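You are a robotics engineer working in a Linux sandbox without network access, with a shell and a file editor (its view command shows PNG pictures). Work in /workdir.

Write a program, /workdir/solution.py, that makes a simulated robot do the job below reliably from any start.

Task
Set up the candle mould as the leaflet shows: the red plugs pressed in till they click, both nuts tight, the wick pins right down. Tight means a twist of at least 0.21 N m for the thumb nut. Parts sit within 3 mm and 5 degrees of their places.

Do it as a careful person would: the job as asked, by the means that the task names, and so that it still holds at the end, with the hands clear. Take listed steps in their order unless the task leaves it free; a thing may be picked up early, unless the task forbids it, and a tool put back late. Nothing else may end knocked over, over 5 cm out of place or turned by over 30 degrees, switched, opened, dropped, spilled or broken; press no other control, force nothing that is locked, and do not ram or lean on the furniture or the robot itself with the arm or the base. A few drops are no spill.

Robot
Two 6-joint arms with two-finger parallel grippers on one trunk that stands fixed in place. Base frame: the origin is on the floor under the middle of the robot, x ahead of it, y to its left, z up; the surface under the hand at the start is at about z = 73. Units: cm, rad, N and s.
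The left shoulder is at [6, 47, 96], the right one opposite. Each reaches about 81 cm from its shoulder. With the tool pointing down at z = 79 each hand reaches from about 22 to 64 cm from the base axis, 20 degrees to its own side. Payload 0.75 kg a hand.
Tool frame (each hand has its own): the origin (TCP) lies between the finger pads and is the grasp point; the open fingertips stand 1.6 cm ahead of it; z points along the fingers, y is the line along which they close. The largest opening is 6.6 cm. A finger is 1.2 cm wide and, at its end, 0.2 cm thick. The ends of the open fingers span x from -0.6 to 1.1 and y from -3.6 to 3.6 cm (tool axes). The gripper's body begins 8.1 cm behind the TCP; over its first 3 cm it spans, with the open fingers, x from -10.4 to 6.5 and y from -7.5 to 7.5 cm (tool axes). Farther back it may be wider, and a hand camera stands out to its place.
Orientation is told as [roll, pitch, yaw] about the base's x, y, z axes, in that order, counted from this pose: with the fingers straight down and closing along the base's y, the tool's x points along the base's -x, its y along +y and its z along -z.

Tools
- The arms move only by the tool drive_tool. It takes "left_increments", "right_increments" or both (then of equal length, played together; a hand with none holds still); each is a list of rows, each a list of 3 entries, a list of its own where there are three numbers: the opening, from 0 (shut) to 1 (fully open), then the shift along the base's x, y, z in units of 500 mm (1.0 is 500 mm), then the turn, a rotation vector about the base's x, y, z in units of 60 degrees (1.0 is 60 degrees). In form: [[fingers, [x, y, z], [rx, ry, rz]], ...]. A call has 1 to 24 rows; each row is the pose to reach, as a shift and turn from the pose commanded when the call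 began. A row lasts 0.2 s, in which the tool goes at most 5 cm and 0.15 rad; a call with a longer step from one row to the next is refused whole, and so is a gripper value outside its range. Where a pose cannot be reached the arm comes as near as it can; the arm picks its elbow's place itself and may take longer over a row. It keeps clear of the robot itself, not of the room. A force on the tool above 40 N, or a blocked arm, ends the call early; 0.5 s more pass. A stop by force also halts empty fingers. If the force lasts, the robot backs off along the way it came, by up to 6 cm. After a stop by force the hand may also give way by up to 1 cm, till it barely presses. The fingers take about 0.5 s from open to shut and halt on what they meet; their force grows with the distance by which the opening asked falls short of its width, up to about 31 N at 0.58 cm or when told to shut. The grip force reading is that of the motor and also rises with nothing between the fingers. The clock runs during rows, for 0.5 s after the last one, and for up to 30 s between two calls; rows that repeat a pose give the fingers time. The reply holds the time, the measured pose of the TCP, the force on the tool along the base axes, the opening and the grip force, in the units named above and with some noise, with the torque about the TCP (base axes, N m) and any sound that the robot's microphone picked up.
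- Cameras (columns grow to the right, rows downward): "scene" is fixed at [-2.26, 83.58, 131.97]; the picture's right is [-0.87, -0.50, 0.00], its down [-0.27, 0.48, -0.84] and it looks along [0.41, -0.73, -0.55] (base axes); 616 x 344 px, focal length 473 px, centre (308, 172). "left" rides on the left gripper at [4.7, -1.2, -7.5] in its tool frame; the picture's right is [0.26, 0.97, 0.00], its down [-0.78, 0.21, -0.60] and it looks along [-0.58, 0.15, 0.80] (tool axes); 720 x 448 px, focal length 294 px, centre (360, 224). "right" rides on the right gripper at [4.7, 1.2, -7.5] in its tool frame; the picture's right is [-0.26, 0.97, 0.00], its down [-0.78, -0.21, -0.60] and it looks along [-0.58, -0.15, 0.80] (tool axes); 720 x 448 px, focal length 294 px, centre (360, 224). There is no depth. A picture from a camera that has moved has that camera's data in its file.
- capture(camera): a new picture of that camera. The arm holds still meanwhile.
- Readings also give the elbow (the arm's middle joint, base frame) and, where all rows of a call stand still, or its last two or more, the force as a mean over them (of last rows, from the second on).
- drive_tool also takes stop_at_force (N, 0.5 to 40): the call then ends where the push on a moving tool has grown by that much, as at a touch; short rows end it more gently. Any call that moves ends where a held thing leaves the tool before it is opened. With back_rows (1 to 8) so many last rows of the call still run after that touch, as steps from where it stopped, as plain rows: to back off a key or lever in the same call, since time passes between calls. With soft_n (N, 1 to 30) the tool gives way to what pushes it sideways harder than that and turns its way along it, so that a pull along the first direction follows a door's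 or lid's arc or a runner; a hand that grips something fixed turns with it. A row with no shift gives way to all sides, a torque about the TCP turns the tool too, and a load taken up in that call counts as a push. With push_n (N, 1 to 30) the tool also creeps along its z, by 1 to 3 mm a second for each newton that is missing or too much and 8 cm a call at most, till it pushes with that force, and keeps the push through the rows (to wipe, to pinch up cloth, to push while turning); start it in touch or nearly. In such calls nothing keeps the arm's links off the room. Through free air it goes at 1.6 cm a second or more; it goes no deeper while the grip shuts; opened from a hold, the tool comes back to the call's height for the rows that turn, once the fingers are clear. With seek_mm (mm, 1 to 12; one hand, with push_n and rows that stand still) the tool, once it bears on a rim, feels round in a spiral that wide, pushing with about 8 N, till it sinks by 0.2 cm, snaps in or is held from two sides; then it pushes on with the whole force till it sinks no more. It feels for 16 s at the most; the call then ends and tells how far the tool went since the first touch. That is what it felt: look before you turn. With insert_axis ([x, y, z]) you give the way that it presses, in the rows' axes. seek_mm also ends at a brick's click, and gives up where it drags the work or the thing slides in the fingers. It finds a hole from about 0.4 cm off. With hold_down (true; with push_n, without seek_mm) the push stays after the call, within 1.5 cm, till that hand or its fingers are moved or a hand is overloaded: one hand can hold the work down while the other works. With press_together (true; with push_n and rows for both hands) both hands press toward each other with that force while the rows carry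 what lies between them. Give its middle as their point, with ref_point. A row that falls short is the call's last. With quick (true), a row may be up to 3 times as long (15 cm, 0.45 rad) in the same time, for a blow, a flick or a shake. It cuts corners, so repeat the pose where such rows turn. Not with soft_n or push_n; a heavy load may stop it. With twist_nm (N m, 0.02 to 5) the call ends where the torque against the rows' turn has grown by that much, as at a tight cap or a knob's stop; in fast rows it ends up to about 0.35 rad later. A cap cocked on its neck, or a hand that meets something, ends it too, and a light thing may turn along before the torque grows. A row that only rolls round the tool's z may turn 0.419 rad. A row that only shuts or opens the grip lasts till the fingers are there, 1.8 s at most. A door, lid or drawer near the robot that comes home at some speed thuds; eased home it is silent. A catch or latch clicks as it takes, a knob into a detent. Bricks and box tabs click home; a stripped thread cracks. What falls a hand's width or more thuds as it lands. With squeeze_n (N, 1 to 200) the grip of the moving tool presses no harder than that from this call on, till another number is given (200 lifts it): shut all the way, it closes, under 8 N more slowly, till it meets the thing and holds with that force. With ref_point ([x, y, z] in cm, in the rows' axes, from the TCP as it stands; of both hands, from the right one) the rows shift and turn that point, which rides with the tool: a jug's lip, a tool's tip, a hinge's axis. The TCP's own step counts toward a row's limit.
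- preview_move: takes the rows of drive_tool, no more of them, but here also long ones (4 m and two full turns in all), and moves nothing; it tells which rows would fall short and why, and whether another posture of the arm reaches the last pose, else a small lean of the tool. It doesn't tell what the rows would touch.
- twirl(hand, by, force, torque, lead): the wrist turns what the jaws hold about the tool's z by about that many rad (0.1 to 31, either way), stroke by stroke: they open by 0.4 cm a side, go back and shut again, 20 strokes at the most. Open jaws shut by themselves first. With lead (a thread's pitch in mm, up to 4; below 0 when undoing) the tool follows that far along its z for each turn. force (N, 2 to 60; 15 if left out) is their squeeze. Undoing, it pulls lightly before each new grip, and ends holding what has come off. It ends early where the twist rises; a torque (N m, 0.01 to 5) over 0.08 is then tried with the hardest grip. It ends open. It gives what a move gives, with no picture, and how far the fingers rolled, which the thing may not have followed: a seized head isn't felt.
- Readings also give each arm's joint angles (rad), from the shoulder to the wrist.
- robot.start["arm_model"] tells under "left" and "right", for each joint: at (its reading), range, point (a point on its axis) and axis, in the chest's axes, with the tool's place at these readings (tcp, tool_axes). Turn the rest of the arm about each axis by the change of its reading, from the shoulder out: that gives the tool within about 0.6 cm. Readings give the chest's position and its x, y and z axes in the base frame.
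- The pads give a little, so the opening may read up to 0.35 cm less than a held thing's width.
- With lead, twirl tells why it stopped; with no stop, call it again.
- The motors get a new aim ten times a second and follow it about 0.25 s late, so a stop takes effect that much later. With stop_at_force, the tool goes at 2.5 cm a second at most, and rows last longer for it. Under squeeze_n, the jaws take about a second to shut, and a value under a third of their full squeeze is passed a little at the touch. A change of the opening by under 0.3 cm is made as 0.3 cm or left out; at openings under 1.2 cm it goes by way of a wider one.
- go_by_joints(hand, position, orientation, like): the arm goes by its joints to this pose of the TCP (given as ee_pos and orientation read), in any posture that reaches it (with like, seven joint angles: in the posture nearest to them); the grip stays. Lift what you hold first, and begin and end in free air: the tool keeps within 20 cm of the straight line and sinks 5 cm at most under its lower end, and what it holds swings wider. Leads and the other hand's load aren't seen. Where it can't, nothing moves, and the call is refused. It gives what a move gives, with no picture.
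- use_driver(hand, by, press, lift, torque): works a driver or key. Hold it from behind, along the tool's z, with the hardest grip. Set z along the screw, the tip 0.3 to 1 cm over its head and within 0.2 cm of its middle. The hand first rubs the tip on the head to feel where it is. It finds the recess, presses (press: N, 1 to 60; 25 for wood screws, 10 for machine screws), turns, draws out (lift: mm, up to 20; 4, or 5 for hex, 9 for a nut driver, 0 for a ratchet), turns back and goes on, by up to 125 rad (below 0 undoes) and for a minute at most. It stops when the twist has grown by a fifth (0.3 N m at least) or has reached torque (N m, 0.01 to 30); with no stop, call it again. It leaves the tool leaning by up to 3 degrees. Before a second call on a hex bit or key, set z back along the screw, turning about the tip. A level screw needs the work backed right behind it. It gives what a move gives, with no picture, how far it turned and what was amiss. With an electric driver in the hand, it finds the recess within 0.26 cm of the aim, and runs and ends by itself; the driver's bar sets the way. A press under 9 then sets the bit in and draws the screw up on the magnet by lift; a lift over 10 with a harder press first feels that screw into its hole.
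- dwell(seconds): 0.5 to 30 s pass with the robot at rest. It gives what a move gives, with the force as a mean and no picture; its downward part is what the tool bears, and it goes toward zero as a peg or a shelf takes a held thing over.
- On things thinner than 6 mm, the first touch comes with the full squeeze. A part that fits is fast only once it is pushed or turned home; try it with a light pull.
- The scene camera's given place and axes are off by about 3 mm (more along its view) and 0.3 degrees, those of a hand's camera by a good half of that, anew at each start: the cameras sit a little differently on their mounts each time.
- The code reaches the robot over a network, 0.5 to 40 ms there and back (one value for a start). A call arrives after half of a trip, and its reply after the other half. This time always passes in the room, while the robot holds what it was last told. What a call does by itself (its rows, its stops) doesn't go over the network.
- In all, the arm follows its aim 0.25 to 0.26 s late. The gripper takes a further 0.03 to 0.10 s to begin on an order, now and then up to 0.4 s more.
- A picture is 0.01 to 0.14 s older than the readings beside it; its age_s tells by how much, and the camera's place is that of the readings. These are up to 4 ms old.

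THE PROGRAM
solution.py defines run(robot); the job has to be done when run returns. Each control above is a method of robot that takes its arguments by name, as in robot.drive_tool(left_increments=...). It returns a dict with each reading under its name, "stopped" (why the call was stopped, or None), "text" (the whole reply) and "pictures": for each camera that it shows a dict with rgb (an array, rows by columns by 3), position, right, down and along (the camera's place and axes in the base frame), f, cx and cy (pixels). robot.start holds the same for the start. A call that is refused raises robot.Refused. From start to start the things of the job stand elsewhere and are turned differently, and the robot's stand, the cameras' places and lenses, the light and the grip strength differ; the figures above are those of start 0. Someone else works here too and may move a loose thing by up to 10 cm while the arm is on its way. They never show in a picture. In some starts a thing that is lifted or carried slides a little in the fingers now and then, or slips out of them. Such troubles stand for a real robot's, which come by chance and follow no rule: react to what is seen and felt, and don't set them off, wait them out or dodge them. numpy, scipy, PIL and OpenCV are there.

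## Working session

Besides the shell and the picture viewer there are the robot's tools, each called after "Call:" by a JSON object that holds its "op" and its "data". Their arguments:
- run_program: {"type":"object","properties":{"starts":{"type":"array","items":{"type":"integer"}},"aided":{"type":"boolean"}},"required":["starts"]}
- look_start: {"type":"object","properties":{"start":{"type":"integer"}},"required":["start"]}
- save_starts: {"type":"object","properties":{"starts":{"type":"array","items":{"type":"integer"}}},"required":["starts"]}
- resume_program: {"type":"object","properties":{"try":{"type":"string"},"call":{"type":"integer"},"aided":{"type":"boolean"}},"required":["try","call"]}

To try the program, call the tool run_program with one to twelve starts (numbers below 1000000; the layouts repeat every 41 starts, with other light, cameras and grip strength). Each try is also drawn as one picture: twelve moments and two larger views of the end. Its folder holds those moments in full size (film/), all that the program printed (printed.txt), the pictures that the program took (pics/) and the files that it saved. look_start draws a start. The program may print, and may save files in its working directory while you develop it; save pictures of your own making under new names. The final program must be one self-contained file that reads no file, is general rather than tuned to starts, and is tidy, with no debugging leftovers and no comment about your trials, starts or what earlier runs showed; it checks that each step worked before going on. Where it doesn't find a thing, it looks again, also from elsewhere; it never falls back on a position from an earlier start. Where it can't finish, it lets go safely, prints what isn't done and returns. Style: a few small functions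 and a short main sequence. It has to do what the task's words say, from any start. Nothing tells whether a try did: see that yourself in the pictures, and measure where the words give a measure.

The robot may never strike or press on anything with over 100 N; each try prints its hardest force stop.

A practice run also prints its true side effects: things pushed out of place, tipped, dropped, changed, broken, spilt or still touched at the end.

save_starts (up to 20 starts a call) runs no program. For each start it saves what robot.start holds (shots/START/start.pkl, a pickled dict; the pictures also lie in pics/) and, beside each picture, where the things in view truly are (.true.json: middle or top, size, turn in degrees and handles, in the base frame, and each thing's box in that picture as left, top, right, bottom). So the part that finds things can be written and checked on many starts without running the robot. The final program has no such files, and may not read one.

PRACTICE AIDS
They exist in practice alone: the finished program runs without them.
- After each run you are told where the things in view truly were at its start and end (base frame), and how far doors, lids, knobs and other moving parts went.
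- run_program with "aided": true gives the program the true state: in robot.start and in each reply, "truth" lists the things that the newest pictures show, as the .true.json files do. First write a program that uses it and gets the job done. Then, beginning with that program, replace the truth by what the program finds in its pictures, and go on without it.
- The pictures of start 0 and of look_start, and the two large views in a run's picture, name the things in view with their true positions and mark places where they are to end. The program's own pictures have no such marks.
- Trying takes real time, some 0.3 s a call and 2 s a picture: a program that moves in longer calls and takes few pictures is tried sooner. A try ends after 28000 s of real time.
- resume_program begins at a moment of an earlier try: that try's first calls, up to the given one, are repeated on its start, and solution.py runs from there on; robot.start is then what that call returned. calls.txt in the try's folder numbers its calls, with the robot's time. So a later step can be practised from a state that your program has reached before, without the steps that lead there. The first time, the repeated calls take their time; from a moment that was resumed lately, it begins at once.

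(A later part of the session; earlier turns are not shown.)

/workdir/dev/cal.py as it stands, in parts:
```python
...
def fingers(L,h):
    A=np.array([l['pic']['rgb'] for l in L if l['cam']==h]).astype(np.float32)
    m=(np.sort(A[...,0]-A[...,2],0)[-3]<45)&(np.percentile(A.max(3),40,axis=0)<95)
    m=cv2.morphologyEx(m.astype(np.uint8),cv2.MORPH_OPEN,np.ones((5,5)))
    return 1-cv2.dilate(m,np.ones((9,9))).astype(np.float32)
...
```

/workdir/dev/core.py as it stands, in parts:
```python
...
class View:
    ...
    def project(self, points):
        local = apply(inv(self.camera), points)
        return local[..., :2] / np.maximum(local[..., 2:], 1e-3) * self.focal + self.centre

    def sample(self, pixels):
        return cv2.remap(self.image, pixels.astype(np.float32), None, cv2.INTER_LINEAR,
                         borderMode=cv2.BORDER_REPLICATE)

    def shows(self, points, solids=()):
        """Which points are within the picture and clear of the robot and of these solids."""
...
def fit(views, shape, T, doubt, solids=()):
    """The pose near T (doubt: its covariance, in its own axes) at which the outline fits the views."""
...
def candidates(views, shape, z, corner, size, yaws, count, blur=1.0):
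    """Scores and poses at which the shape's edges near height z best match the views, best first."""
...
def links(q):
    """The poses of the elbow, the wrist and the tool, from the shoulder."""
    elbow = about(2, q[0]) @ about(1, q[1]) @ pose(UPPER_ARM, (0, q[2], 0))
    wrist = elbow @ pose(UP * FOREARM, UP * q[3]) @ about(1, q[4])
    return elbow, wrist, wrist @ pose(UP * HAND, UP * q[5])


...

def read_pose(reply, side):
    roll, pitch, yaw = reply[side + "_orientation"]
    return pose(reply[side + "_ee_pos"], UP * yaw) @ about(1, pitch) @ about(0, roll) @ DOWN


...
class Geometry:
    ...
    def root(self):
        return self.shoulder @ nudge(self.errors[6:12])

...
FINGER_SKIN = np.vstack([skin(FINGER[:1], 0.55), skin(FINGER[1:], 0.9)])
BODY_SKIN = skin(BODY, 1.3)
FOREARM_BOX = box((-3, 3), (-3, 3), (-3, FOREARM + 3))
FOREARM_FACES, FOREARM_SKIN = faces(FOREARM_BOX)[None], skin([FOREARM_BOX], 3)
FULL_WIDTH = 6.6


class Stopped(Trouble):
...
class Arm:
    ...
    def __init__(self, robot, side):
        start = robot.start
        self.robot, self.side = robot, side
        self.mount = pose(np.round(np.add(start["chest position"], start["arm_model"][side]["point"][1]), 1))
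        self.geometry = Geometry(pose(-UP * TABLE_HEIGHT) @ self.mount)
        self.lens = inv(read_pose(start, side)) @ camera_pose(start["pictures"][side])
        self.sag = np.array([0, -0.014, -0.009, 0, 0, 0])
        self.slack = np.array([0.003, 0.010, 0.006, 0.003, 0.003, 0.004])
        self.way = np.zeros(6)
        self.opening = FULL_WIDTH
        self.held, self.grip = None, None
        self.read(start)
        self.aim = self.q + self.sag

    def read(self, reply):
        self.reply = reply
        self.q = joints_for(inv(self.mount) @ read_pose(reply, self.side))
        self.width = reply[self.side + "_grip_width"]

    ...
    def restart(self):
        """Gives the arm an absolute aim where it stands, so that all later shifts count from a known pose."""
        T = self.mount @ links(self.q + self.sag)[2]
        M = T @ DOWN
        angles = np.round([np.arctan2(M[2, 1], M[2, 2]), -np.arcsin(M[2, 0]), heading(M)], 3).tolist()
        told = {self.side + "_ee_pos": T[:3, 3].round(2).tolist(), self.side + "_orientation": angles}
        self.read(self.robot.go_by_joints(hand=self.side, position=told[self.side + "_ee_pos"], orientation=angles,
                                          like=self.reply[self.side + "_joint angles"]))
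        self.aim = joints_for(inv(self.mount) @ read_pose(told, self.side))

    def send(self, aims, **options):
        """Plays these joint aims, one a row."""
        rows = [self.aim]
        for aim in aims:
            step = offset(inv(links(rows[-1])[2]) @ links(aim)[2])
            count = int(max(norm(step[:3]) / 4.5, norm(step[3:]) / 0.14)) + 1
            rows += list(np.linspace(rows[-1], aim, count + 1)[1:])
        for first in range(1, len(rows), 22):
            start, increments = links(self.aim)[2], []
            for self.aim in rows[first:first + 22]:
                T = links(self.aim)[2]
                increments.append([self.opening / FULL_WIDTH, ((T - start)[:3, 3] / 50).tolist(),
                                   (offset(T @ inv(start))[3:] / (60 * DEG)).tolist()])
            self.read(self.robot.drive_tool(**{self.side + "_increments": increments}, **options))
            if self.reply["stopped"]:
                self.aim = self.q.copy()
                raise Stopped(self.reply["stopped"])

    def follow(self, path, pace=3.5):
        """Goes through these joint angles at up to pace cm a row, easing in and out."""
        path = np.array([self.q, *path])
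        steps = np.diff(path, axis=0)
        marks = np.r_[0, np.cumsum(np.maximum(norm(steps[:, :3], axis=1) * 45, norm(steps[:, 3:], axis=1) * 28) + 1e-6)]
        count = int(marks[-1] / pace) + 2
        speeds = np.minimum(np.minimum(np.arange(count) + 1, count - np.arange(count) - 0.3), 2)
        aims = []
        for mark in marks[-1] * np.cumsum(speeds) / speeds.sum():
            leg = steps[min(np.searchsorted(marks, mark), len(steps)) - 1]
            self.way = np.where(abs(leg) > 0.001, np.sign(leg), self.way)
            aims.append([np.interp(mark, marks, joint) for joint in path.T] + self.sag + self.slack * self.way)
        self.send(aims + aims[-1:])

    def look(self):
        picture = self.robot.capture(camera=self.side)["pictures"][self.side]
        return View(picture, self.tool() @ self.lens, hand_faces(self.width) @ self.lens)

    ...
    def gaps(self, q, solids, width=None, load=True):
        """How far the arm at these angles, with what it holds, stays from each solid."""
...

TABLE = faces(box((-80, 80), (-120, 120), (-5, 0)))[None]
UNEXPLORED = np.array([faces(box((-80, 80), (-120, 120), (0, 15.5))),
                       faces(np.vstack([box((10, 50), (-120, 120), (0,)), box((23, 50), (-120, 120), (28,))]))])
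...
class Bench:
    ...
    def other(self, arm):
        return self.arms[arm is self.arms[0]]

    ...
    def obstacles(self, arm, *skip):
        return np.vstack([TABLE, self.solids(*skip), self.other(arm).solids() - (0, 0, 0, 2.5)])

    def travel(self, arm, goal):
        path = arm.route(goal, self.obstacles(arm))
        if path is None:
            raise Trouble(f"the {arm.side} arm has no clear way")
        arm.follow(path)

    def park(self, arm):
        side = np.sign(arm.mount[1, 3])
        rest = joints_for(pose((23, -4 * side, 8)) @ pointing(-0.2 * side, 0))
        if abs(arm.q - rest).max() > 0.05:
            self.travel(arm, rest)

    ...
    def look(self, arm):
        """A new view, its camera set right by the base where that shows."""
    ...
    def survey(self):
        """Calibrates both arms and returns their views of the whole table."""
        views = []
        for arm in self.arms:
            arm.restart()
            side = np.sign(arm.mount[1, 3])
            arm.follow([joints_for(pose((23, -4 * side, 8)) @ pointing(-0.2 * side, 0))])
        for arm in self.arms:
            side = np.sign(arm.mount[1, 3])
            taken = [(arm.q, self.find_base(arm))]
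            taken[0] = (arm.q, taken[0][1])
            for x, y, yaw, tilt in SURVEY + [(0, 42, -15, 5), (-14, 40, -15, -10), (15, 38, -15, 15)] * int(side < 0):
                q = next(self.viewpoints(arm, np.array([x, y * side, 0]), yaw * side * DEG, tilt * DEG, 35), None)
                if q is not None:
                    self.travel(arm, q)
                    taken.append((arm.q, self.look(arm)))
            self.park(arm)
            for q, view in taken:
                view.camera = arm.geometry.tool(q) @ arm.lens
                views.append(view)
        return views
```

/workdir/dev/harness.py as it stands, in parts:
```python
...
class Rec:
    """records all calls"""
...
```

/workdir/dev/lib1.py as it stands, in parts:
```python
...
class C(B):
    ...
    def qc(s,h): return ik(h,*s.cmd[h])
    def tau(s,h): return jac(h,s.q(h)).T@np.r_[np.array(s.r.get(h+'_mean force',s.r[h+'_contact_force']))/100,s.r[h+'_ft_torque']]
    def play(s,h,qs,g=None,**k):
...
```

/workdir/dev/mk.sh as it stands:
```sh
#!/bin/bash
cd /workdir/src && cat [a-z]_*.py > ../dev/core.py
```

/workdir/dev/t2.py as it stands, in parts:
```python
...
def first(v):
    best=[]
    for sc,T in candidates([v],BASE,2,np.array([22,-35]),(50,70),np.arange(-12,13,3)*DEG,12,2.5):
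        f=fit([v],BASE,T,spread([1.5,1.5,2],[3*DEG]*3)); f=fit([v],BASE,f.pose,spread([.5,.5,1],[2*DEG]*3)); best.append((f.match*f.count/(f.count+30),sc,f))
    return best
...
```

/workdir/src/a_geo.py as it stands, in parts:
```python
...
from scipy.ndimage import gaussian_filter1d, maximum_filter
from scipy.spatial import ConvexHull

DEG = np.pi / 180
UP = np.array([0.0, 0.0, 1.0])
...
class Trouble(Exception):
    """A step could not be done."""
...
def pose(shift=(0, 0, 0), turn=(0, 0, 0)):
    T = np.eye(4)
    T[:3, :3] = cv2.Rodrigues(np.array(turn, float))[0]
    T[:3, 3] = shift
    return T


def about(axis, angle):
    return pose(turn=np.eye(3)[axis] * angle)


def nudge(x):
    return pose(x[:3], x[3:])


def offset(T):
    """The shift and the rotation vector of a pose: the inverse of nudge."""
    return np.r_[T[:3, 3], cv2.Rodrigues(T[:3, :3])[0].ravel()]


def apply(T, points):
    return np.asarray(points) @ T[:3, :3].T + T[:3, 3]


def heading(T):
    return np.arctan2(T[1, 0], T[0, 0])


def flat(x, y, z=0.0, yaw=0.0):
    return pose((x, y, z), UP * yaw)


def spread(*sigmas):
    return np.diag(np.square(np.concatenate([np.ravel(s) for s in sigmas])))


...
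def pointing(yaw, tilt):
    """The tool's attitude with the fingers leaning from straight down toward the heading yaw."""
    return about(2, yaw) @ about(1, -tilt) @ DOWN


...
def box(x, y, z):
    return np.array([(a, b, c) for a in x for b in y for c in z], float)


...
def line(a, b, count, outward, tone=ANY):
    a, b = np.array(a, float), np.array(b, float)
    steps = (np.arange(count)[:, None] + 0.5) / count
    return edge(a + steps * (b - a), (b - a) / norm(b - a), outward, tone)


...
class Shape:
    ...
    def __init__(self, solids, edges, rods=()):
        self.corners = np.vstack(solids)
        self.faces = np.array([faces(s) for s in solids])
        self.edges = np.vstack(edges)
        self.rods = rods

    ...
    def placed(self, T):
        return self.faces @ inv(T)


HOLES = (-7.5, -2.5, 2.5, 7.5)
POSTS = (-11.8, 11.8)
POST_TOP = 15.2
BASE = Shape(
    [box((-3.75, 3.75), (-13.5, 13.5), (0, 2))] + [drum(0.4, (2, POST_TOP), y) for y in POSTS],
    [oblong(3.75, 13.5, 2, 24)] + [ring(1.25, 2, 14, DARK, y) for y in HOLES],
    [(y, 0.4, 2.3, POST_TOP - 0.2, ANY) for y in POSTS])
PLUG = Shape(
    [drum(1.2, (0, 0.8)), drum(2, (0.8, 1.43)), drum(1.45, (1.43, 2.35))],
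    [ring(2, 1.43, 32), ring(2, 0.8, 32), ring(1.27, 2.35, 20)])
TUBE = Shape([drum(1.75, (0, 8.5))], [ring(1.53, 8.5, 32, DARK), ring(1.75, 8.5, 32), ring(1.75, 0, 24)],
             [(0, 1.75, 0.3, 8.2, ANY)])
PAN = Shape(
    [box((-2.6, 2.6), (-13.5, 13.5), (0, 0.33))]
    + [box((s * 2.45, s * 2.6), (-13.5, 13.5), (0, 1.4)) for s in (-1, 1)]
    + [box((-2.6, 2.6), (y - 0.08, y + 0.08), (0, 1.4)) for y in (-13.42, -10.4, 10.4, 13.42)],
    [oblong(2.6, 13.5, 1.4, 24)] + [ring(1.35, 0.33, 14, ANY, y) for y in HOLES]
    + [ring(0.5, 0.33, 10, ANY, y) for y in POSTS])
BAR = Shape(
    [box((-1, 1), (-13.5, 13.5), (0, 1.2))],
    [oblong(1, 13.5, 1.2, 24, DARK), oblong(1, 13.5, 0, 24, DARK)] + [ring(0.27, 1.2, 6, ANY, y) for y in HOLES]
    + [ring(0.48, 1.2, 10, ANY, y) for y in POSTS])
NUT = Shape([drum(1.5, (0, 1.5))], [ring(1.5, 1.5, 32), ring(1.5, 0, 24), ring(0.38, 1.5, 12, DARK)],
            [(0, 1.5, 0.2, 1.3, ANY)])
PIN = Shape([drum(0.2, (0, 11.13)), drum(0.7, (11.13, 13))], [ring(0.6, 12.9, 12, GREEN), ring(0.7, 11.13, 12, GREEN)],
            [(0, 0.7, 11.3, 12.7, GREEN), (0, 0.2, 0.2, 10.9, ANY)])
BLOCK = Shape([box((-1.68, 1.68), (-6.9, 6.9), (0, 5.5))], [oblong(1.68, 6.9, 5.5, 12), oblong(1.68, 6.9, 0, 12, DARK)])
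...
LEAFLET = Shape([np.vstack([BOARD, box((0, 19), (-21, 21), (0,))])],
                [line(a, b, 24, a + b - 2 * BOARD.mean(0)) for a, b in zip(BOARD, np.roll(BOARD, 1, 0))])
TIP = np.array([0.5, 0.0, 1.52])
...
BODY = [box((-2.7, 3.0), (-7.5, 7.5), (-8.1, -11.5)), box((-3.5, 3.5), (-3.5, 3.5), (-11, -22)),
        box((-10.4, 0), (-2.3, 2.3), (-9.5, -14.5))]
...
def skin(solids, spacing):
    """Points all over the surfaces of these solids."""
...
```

```bash
cd /workdir/src; python3 - <<'E'
s=open('c_arm.py').read()
s=s.replace('''BODY_SKIN = skin(BODY, 1.3)''','''BODY_SKIN = skin(BODY + [box((2, 6.5), (-2.1, 2.1), (-7.3, -9.5))], 1.3)''')
s=s.replace('''def read_pose(''','''def jacobian(q, point):
    """How a point of the tool moves, and how the tool turns, with each joint."""
    here = links(q)[2] @ pose(point)
    moved = [links(q + 1e-5 * e)[2] @ pose(point) for e in np.eye(6)]
    return np.transpose([np.r_[(T - here)[:3, 3], offset(T @ inv(here))[3:] ] for T in moved]) / 1e-5


def lag(q, way):
    """How far each joint stays behind its aim when it comes from this side: by weight and by friction."""
    lever = jacobian(q, (0, 0, -10))[2]
    weight = lever * (0, 0.5, 0.3, 1.1, 0.5, 0) + (0, 4.2, 0, 0, 0, 0)
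    friction = np.array([4.5, 0.24 * abs(lever[1]), 6.5, 2, 2, 5])
    return (weight + friction * way) / 1000


def read_pose(''').replace("[3:] ]","[3:]]").replace("offset(T @ inv(here))[3:]]","swing(T @ inv(here))]")
s=s.replace('''        self.sag = np.array([0, -0.014, -0.009, 0, 0, 0])
        self.slack = np.array([0.003, 0.010, 0.006, 0.003, 0.003, 0.004])
        self.way = np.zeros(6)
''','''        self.way = np.zeros(6)          # the side from which each joint came last
        self.trim = np.zeros(6)         # what its aim needs here beyond the usual lag
''').replace("self.aim = self.q + self.sag\n","self.goal, self.aim = self.q, self.q + lag(self.q, 0)\n").replace("links(self.q + self.sag)","links(self.q + lag(self.q, 0))")
s=s.replace("self.aim = self.q.copy()","self.goal = self.aim = self.q")
a=s.index("    def follow("); b=s.index("    def look(")
s=s[:a]+'''    def follow(self, path, pace=3.5, **options):
        """Goes through these joint angles at up to pace cm a row, easing in and out."""
        path = np.array([self.goal, *path])
        steps = np.diff(path, axis=0)
        marks = np.r_[0, np.cumsum(np.maximum(norm(steps[:, :3], axis=1) * 45, norm(steps[:, 3:], axis=1) * 28) + 1e-6)]
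        count = int(marks[-1] / pace) + 2
        speeds = np.minimum(np.minimum(np.arange(count) + 1, count - np.arange(count) - 0.3), 2)
        aims = []
        for mark in marks[-1] * np.cumsum(speeds) / speeds.sum():
            leg = steps[min(np.searchsorted(marks, mark), len(steps)) - 1]
            self.way = np.where(abs(leg) > 0.001, np.sign(leg), self.way * 0.5)
            self.goal = np.array([np.interp(mark, marks, joint) for joint in path.T])
            aims.append(self.goal + lag(self.goal, self.way) + self.trim)
        self.send(aims + aims[-1:], **options)

    def glide(self, *poses, pace=1.5, **options):
        """Takes the tool along straight lines through these poses."""
        legs = [self.line(a, b) for a, b in zip([self.geometry.tool(self.goal), *poses], poses)]
        if None in legs:
            raise Trouble(f"out of the {self.side} arm's reach")
        self.follow(sum(legs, []), pace, **options)

    def settle(self, T, points, tolerance):
        """Comes down onto a pose, and again with a better aim, till these points of the tool are in place."""
        self.glide(pose(UP * 0.7) @ T)
        for attempt in range(7):
            self.trim += 0.7 * (self.goal - self.q)
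            above = self.geometry.joints(pose(UP * 0.7) @ T)
            self.follow([above + (0.006, 0, 0, 0, 0, 0)] * (attempt > 0) + self.line(T, T), 0.8)
            miss = (apply(self.tool(), points) - apply(T, points)) * (1, 1, 0.6)
            if norm(miss, axis=1).max() < tolerance * (1 + 0.15 * attempt):
                break
        print("    settled", attempt, (miss * 10).round(1).tolist())

    def press(self, point, force):
        """Stays where it was sent, but bears down at a point of the tool with this force."""
        load = -force * jacobian(self.goal, point)[2] / 100 / STIFFNESS
        aim = self.goal + lag(self.goal, self.way) + self.trim + load
        self.send(list(np.linspace(self.aim, aim, 4)[1:]) + [aim])

    def open(self, width):
        self.opening = min(width, FULL_WIDTH)
        self.send([self.aim])

'''+s[b:]
s=s.replace("FULL_WIDTH = 6.6\n","FULL_WIDTH = 6.6\nSTIFFNESS = np.array([43, 265, 227, 10.4, 37, 10.4])    # N m / rad\n")
s=s.replace("(offset(T @ inv(start))[3:] / (60 * DEG))","(swing(T @ inv(start)) / (60 * DEG))")
open('c_arm.py','w').write(s)

s=open('a_geo.py').read()
s=s.replace('''def offset(T):
    """The shift and the rotation vector of a pose: the inverse of nudge."""
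    return np.r_[T[:3, 3], cv2.Rodrigues(T[:3, :3])[0].ravel()]
''','''def swing(T):
    """The rotation vector of a pose."""
    return Rotation.from_matrix(T[:3, :3]).as_rotvec()


def offset(T):
    """The shift and the rotation vector of a pose: the inverse of nudge."""
    return np.r_[T[:3, 3], swing(T)]
''').replace("from scipy.spatial import ConvexHull\n","from scipy.spatial import ConvexHull\nfrom scipy.spatial.transform import Rotation\n")
s=s.replace("        self.corners = np.vstack(solids)\n","        self.solids = solids\n")
open('a_geo.py','w').write(s)

s=open('d_bench.py').read()
s=s.replace('''TABLE = faces''','''@dataclass(eq=False)
class Kind:
    """A kind of part: how it looks, how it is held, and where it goes. Heights are of its foot."""
    name: str
    shape: Shape
    level: float            # the height of its clearest edges
    tint: object            # a test of its colour, and
    patch: tuple            # the point of it that is tested
    width: float            # between the fingers
    hold: float             # the height of the fingertips on it
    spots: tuple            # its places along the mould
    mouth: float            # where it first meets its place
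    seat: float             # where it ends
    push: float             # the force that seats it
    long: bool = False

    def __post_init__(self):
        self.skin = skin(self.shape.solids, 0.7)


PLUGS = Kind("plug", PLUG, 1.43, lambda r, g, b: g < 0.62 * r, (0, 0.9, 2.1), 2.9, 1.55, HOLES, 2.0, 1.2, 25)
TUBES = Kind("tube", TUBE, 8.5, lambda r, g, b: r < 0.7, (0, 0, 8.5), 3.5, 6.6, HOLES, 3.6, 2.63, 10)
PANS = Kind("pan", PAN, 1.4, lambda r, g, b: b > 0.65 * r, (0, 0, 0.33), 5.2, 0.25, (0,), POST_TOP, 11.13, 3, True)
BARS = Kind("bar", BAR, 1.2, lambda r, g, b: g < 0.7, (0, 0, 1.2), 2.0, 0.25, (0,), POST_TOP, 12.53, 3, True)
NUTS = Kind("nut", NUT, 1.5, lambda r, g, b: g > 0.62 * r, (0, 0.9, 1.5), 3.0, 0.35, POSTS, POST_TOP, 13.73, 3)
PINS = Kind("pin", PIN, 13.3, lambda r, g, b: g > 1.15 * r, (0, 0, 12.7), 1.4, 11.6, HOLES, 13.73, 2.6, 5)
KINDS = PLUGS, TUBES, PANS, BARS, NUTS, PINS


@dataclass(eq=False)
class Part:
    kind: Kind
    pose: np.ndarray
    home: bool = False


def standing(kind, shift):
    """The doubt about the pose of a part that stands upright at a known height."""
    return spread([shift, shift, 0.05], [0.7 * DEG if kind is PINS else 0.1 * DEG] * 2, shift / 8 if kind.long else 0.01)


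def looks_like(kind, T, views, solids):
    patch = apply(T, [kind.patch])
    colours = [v.sample(v.project(patch)[None])[0, 0] for v in views if v.shows(patch, solids)[0]]
    return not colours or kind.tint(*np.median(colours, 0))


AREA = np.array([-32.0, -58.0]), (62, 106)
TABLE = faces''')
s=s.replace("        arm.follow(path)\n","        arm.trim[:] = 0\n        arm.follow(path)\n")
s=s.replace("SURVEY + [(0, 42, -15, 5), (-14, 40, -15, -10), (15, 38, -15, 15)] * int(side < 0)","SURVEY + [(-6, 38, -15, 0)] * int(side < 0)")
s+='''
    def find_fixtures(self, views):
        """Finds the leaflet and the pins' block; the space behind the mould stays barred if the leaflet isn't found."""
        wide = spread([1.5, 2.5, 0.1], [0.2 * DEG, 0.5 * DEG, 2 * DEG])
        leaflet = max((fit(views[::2], LEAFLET, flat(12, y), wide) for y in range(-16, 17, 4)), key=lambda f: f.match)
        blocks = [fit(views, BLOCK, T, standing(BARS, 0.3), [BASE.faces])
                  for _, T in candidates(views, BLOCK, 5.5, *AREA, np.arange(0, 180, 5) * DEG, 6)]
        block = max(blocks, key=lambda f: f.match)
        print("leaflet", offset(leaflet.pose).round(2), round(leaflet.match, 2), "block", offset(block.pose).round(2), round(block.match, 2))
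        self.fixtures = np.vstack([BASE.faces, BLOCK.placed(block.pose),
                                   LEAFLET.placed(leaflet.pose) if leaflet.match > 0.7 else UNEXPLORED[1:]])

    def detect(self, kind, views, count):
        """Up to so many parts of this kind that stand on the table and aren't known yet, the surest first."""
        yaws = np.arange(0, 180, 2) * DEG if kind.long else [0]
        solids, found = [self.solids()], []
        for _, T in candidates(views, kind.shape, kind.level, *AREA, yaws, 30 if kind is PINS else count + 8):
            T = pose(UP * 0.5 * (kind is PINS)) @ T
            if looks_like(kind, T, views, solids):
                found.append(fit(views, kind.shape, T, standing(kind, 0.2), solids))
        parts = []
        for f in sorted(found, key=lambda f: -f.match * f.count / (f.count + 20)):
            taken = [p.pose for p in self.parts + parts if p.kind is kind]
            if f.match > 0.5 and len(parts) < count and all(norm((T - f.pose)[:2, 3]) > kind.width for T in taken):
                parts.append(Part(kind, f.pose))
                print("  found", kind.name, f.pose[:2, 3].round(2), round(f.match, 2), f.count)
        return parts

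    def explore(self):
        views = self.survey()
        self.find_fixtures(views)
        for kind in KINDS:
            self.parts += self.detect(kind, views, len(kind.spots))
        self.free_table = ConvexHull([p.pose[:2, 3] for p in self.parts]).equations
'''
open('d_bench.py','w').write(s)
E
cat > e_plan.py <<'E'


# ---------------------------------------------------------------- planning

PLAY = 1.0          # how much wider than a part the fingers open around it
BACK = pose((0, 0, -5))


@dataclass(frozen=True)
class Hold:
    """A way to hold a part: the arm, the lean of its fingers, and how far off the middle of a long part."""
    arm: Arm
    tilt: float
    shift: float

    def tool(self, kind):
        """The tool's pose in the part's frame."""
        at = pose((-self.shift, 0, kind.hold + 0.52 * np.sin(self.tilt)))
        return about(2, np.pi / 2 * kind.long) @ at @ pointing(0, self.tilt) @ pose(-TIP)


def holds(arms, kind):
    tilts = np.array([0, 10, 20, 28, 35, 42] + [50, 58, 66] * (kind in (TUBES, PINS))) * DEG
    return [Hold(arm, tilt, shift) for arm in arms for tilt in tilts for shift in ((0, 2.5, 5) if kind.long else (0,))]


def stance(hold, kind, T, rise, solids):
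    """The cost and the pose, turned as suits the hold best, in which a part at T can be gripped,
    let go and lifted by rise."""
    arm, best = hold.arm, (np.inf, None)
    outward = np.arctan2(*(T - arm.geometry.root())[1::-1, 3])
    if kind.long:
        turns = [(0, heading(T) + half) for half in (0, np.pi)]
    else:
        turns = [(abs(t) / 100, outward + t * DEG) for t in sorted(range(-120, 121, 12), key=abs)]
    for cost, yaw in turns:
        if cost > best[0]:
            break
        turned = flat(*T[:3, 3], yaw)
        tool = turned @ hold.tool(kind)
        poses = [tool, pose(UP) @ tool, pose(UP * (1 + rise / 2)) @ tool, pose(UP * (rise + 1.5)) @ tool, tool @ BACK]
        joints = [arm.geometry.joints(P) for P in poses]
        if any(q is None for q in joints) or arm.gaps(joints[0], solids, kind.width + PLAY, False).min() < 0.12:
            continue
        gap = min(arm.gaps(q, solids, kind.width + PLAY, False).min() for q in joints[1:])
        cost += 2 * max(0, 1.1 - gap) + 2 * max(0, 0.85 - min(q[2] for q in joints)) + max(0, 0.6 - min(q[4] for q in joints))
        if gap > 0.25 and cost < best[0]:
            best = cost, turned
    return best


def stances(arms, kind, T, rise, solids):
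    """All holds that work for a part at T, each with its cost and the part's pose for it."""
    table = {hold: stance(hold, kind, T, rise, solids) for hold in holds(arms, kind)}
    return {hold: (cost + 0.4 * hold.tilt ** 2 + 0.05 * hold.shift, turned)
            for hold, (cost, turned) in table.items() if turned is not None}


@dataclass
class Carry:
    cost: float
    hold: Hold
    start: np.ndarray
    end: np.ndarray


def cheapest(starts, ends):
    """The best carry between two tables of stances, or None."""
    carries = [Carry(starts[h][0] + ends[h][0], h, starts[h][1], ends[h][1]) for h in starts if h in ends]
    return min(carries, key=lambda c: c.cost, default=None)
E
cat > f_job.py <<'E'


# ---------------------------------------------------------------- handling

class Job(Bench):
    def clutter(self, *skip):
        return np.vstack([TABLE, self.solids(*skip)])

    def lift_of(self, part):
        """How far a part has to rise to come free."""
        if part.kind is PINS:
            return (5.5 if part.pose[2, 3] < 1.5 else PINS.mouth) - part.pose[2, 3]
        return 0.0

    def picks(self, part):
        return stances(self.arms, part.kind, part.pose, self.lift_of(part), self.clutter(part))

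    def seats(self, kind, y):
        return stances(self.arms, kind, flat(0, y, kind.seat), kind.mouth - kind.seat, self.clutter())

    def pick(self, part, hold, turned):
        arm, kind = hold.arm, part.kind
        self.park(self.other(arm))
        q = arm.geometry.joints(turned @ hold.tool(kind) @ BACK)
        roomy = arm.gaps(q, self.obstacles(arm)).min() > 0
        self.travel(arm, q)
        arm.open(FULL_WIDTH if arm.gaps(q, self.obstacles(arm), FULL_WIDTH).min() > 0.5 else kind.width + PLAY)
        view = self.look(arm)
        found = fit([view], kind.shape, turned, standing(kind, 0.2), [self.solids(part)])
        print("  pick", kind.name, arm.side, round(hold.tilt / DEG), hold.shift, round(heading(turned) / DEG), "moved", offset(inv(turned) @ found.pose)[:3].round(2), round(found.match, 2), found.count)
        if found.match < 0.4:
            raise Trouble(f"a {kind.name} is not where it was")
        part.pose = found.pose
        arm.opening = min(kind.width + PLAY, FULL_WIDTH)
        arm.settle(part.pose @ hold.tool(kind), [TIP], 0.12)
        arm.open(0)
        arm.held, arm.grip = part, inv(arm.tool()) @ part.pose
        print("    width", arm.width, arm.reply[arm.side + "_finger_force"], "off", (apply(arm.grip, UP * kind.hold) - TIP).round(2))
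        arm.grip[1, 3] -= apply(arm.grip, UP * kind.hold)[1]
        if abs(arm.width - kind.width) > 0.6:
            raise Trouble(f"a {kind.name} is not in the fingers")
        arm.glide(pose(UP * (self.lift_of(part) + 1.5)) @ arm.tool())

    def bring(self, arm, T):
        q = arm.geometry.joints(T @ inv(arm.grip))
        if q is None:
            raise Trouble(f"out of the {arm.side} arm's reach")
        self.travel(arm, q)

    def let_go(self, arm):
        part, arm.held = arm.held, None
        part.pose = arm.tool() @ arm.grip
        arm.open(part.kind.width + PLAY)
        arm.glide(arm.tool() @ BACK)

    def regard(self, arm, helped=()):
        """Measures how the held part sits in the fingers."""
        part = arm.held
        views = [self.look(arm), *helped]
        tool = views[0].camera @ inv(arm.lens)
        at = pose(UP * part.kind.hold)
        found = fit(views, part.kind.shape, tool @ arm.grip, spread([0.15] * 3, [1.5 * DEG] * 2, 1 * DEG if part.kind.long else 0.01), [self.solids()])
        change = offset(inv(tool @ arm.grip) @ found.pose)
        print("    in hand", (change[:3] * 10).round(1), (change[3:] / DEG).round(1), round(found.match, 2), found.count,
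              "base", round(views[0].found.match, 2), views[0].found.count, ((tool - arm.tool())[:3, 3] * 10).round(1))
        arm.grip = inv(tool) @ found.pose
        return found
E
../dev/mk.sh; cd ../dev; cat >> harness.py <<'E'
import io,core
NAMES=['PLUGS','TUBES','PANS','BARS','NUTS','PINS']
class P(pickle.Pickler):
    def persistent_id(s,o):
        if isinstance(o,(Rec,Replay)): return 'robot'
        if isinstance(o,core.Kind): return NAMES[core.KINDS.index(o)]
def save(job,name):
    P(open(f'state_{name}.pkl','wb')).dump((job,job.robot.n)); print('== checkpoint',name,'call',job.robot.n,'t',max(a.reply['time_s'] for a in job.arms))
def restore(run,name,robot):
    class U(pickle.Unpickler):
        def persistent_load(s,i): return robot if i=='robot' else getattr(core,i)
    job,n=U(open(f'/workdir/runs/{run}/state_{name}.pkl','rb')).load(); robot.n=n; return job
def extra(r): return [l for l in r['text'].split('\n') if not l.startswith(('left_','right_','time','chest'))]
E
cat > ../solution.py <<'E'
import sys; sys.path.insert(0,'/workdir/dev')
from core import *
from harness import *
def run(robot):
    r=Rec(robot); j=Job(r); j.explore(); save(j,'explored')
    part=min([p for p in j.parts if p.kind is PLUGS],key=lambda p:p.pose[1,3]); c=cheapest(j.picks(part),j.seats(PLUGS,2.5)); a=c.hold.arm
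    j.pick(part,c.hold,c.start); at=lambda z:pose(UP*(z-PLUGS.seat))@c.end
    j.bring(a,at(3.2)); j.regard(a); save(j,'hover')
    a.settle(at(2.25)@inv(a.grip),[a.grip[:3,3]],.05); j.regard(a)
    def rep(t): print(t,((a.tool()@a.grip)[:3,3]-(0,2.5,0)),swing(inv(c.end)@a.tool()@a.grip)/DEG,a.reply[a.side+'_mean force'],a.width,extra(a.reply))
    a.glide(at(1.7)@inv(a.grip),pace=.4); rep('1.7'); a.glide(at(1.2)@inv(a.grip),pace=.4); rep('1.2')
    for f in (4,8,12,16,20,24,28,0): a.press(a.grip[:3,3],f); rep(f)
    j.regard(a); j.let_go(a); v=j.look(a); f=fit([v],PLUG,c.end,spread([.1,.1,.3],[2*DEG]*2,.01),[BASE.faces]); print(offset(f.pose),f.match); print(a.reply['text'])
E
```

```text
(no output)
```

Call:
{"op": "run_program", "data": {"starts": [8], "aided": true}}

```text
start 8: the program crashed; ended at 133 s after 68 calls; force stops 0; side effects: mould plug3 is still touched; picture: runs/011_start8/film.png
truly, at the start (base frame, cm): pouring pan middle [26.5, -4.0, 73.7], turned -90.0 degrees; wick bar middle [34.2, -3.9, 73.6], turned -96.0 degrees; mould tube middle [41.9, -33.5, 77.2], turned 156.0 degrees; wick pin middle [53.2, -19.5, 80.0], turned -90.0 degrees; mould tube middle [35.3, -27.8, 77.2], turned 163.0 degrees; wick pin middle [53.2, -22.9, 80.0], turned -90.0 degrees; mould tube middle [50.8, -3.0, 77.2], turned -13.0 degrees; wick pin middle [53.2, -26.3, 80.0], turned -90.0 degrees; mould tube middle [46.1, -25.7, 77.2], turned 57.0 degrees; wick pin middle [53.2, -29.7, 80.0], turned -90.0 degrees; rubber plug middle [30.1, 29.0, 74.2], turned -11.0 degrees; rubber plug middle [24.0, 20.2, 74.2], turned -89.0 degrees; rubber plug middle [50.3, 21.5, 74.2], turned -73.0 degrees; rubber plug middle [31.5, 19.4, 74.2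], turned -20.0 degrees; thumb nut middle [49.2, 30.0, 73.7], turned -65.0 degrees; thumb nut middle [50.4, 6.2, 73.7], turned -111.0 degrees
truly, at the end (base frame, cm): pouring pan middle [26.5, -4.0, 73.7], turned -90.0 degrees; wick bar middle [34.2, -3.9, 73.6], turned -96.0 degrees; mould tube middle [41.9, -33.5, 77.2], turned 156.0 degrees; mould tube middle [35.3, -27.8, 77.2], turned 163.0 degrees; wick pin middle [53.2, -22.9, 80.0], turned -90.0 degrees; mould tube middle [50.8, -3.0, 77.2], turned -13.0 degrees; wick pin middle [53.2, -26.3, 80.0], turned -90.0 degrees; mould tube middle [46.1, -25.7, 77.2], turned 57.0 degrees; wick pin middle [53.2, -29.7, 80.0], turned -90.0 degrees; rubber plug middle [30.1, 29.0, 74.2], turned -11.0 degrees; rubber plug middle [24.0, 20.2, 74.2], turned -89.0 degrees; rubber plug middle [50.3, 21.5, 74.2], turned -73.0 degrees; rubber plug middle [45.3, 2.9, 76.2], turned -26.0 degrees; thumb nut middle [49.2, 30.0, 73.7], turned -65.0 degrees; thumb nut middle [50.4, 6.2, 73.7], turned -111.0 degrees; mould leaflet middle [66.9, 1.1, 86.3], turned -91.0 degrees
left tips [0.04 0.07 0.12] 0.93 base [45.88 -0.31  0.24  0.01 -0.03 -0.02] 0.96 166
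right tips [-0.02  0.04 -0.22] 1.0 base [-1.5  -2.52 -1.95 -0.04  0.07 -0.01] 0.97 170
leaflet [12.07  1.34  0.02  0.    0.   -0.02] 0.87 block [  7.98 -24.5    0.07   0.    -0.    -0.  ] 0.85
  found plug [-13.73  19.37] 0.91 395
  found plug [ 5.05 21.52] 0.88 721
  found plug [-15.1  29. ] 0.88 355
  found plug [-21.31  20.19] 0.84 360
  found tube [  0.87 -25.72] 0.8 874
  found tube [ -3.26 -33.57] 0.72 835
  found tube [ -9.87 -27.79] 0.72 721
  found tube [ 5.63 -2.98] 0.7 1482
  found pan [-18.64  -3.99] 0.9 822
  found bar [-11.05  -3.9 ] 0.78 1283
  found nut [5.15 6.18] 0.85 731
  found nut [ 3.96 30.04] 0.73 699
  found pin [  8.01 -19.46] 0.8 307
  found pin [  8.02 -22.83] 0.78 276
  found pin [  8.04 -26.22] 0.78 293
  found pin [  8.07 -29.62] 0.77 277
== checkpoint explored call 52 t 92.8
  pick plug left 10 0 -48 moved [ 0.05  0.03 -0.03] 0.85 69
    settled 0 [[0.1, 0.0, 0.2]]
    width 2.59 33.0 off [0.11 0.01 0.04]
    in hand [ 1.  -3.1  0.5] [ 0.2 -1.  -0. ] 0.3 46 base 0.78 46 [-0.2 -0.1 -0.1]
== checkpoint hover call 62 t 125.5
    settled 2 [[0.2, 0.1, 0.2]]
    in hand [ 0.3 -0.2  0. ] [-0.8 -1.   0. ] 0.36 46 base 0.77 45 [ 0.1  0.1 -0.2]
Traceback (most recent call last):
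  File "solution.py", line 11, in run
    a.glide(at(1.7)@inv(a.grip),pace=.4); rep('1.7'); a.glide(at(1.2)@inv(a.grip),pace=.4); rep('1.2')
                                          ~~~^^^^^^^
  File "solution.py", line 10, in rep
    def rep(t): print(t,((a.tool()@a.grip)[:3,3]-(0,2.5,0)),swing(inv(c.end)@a.tool()@a.grip)/DEG,a.reply[a.side+'_mean force'],a.width,extra(a.reply))
                                                                                                  ~~~~~~~^^^^^^^^^^^^^^^^^^^^^^
KeyError: 'left_mean force'
```

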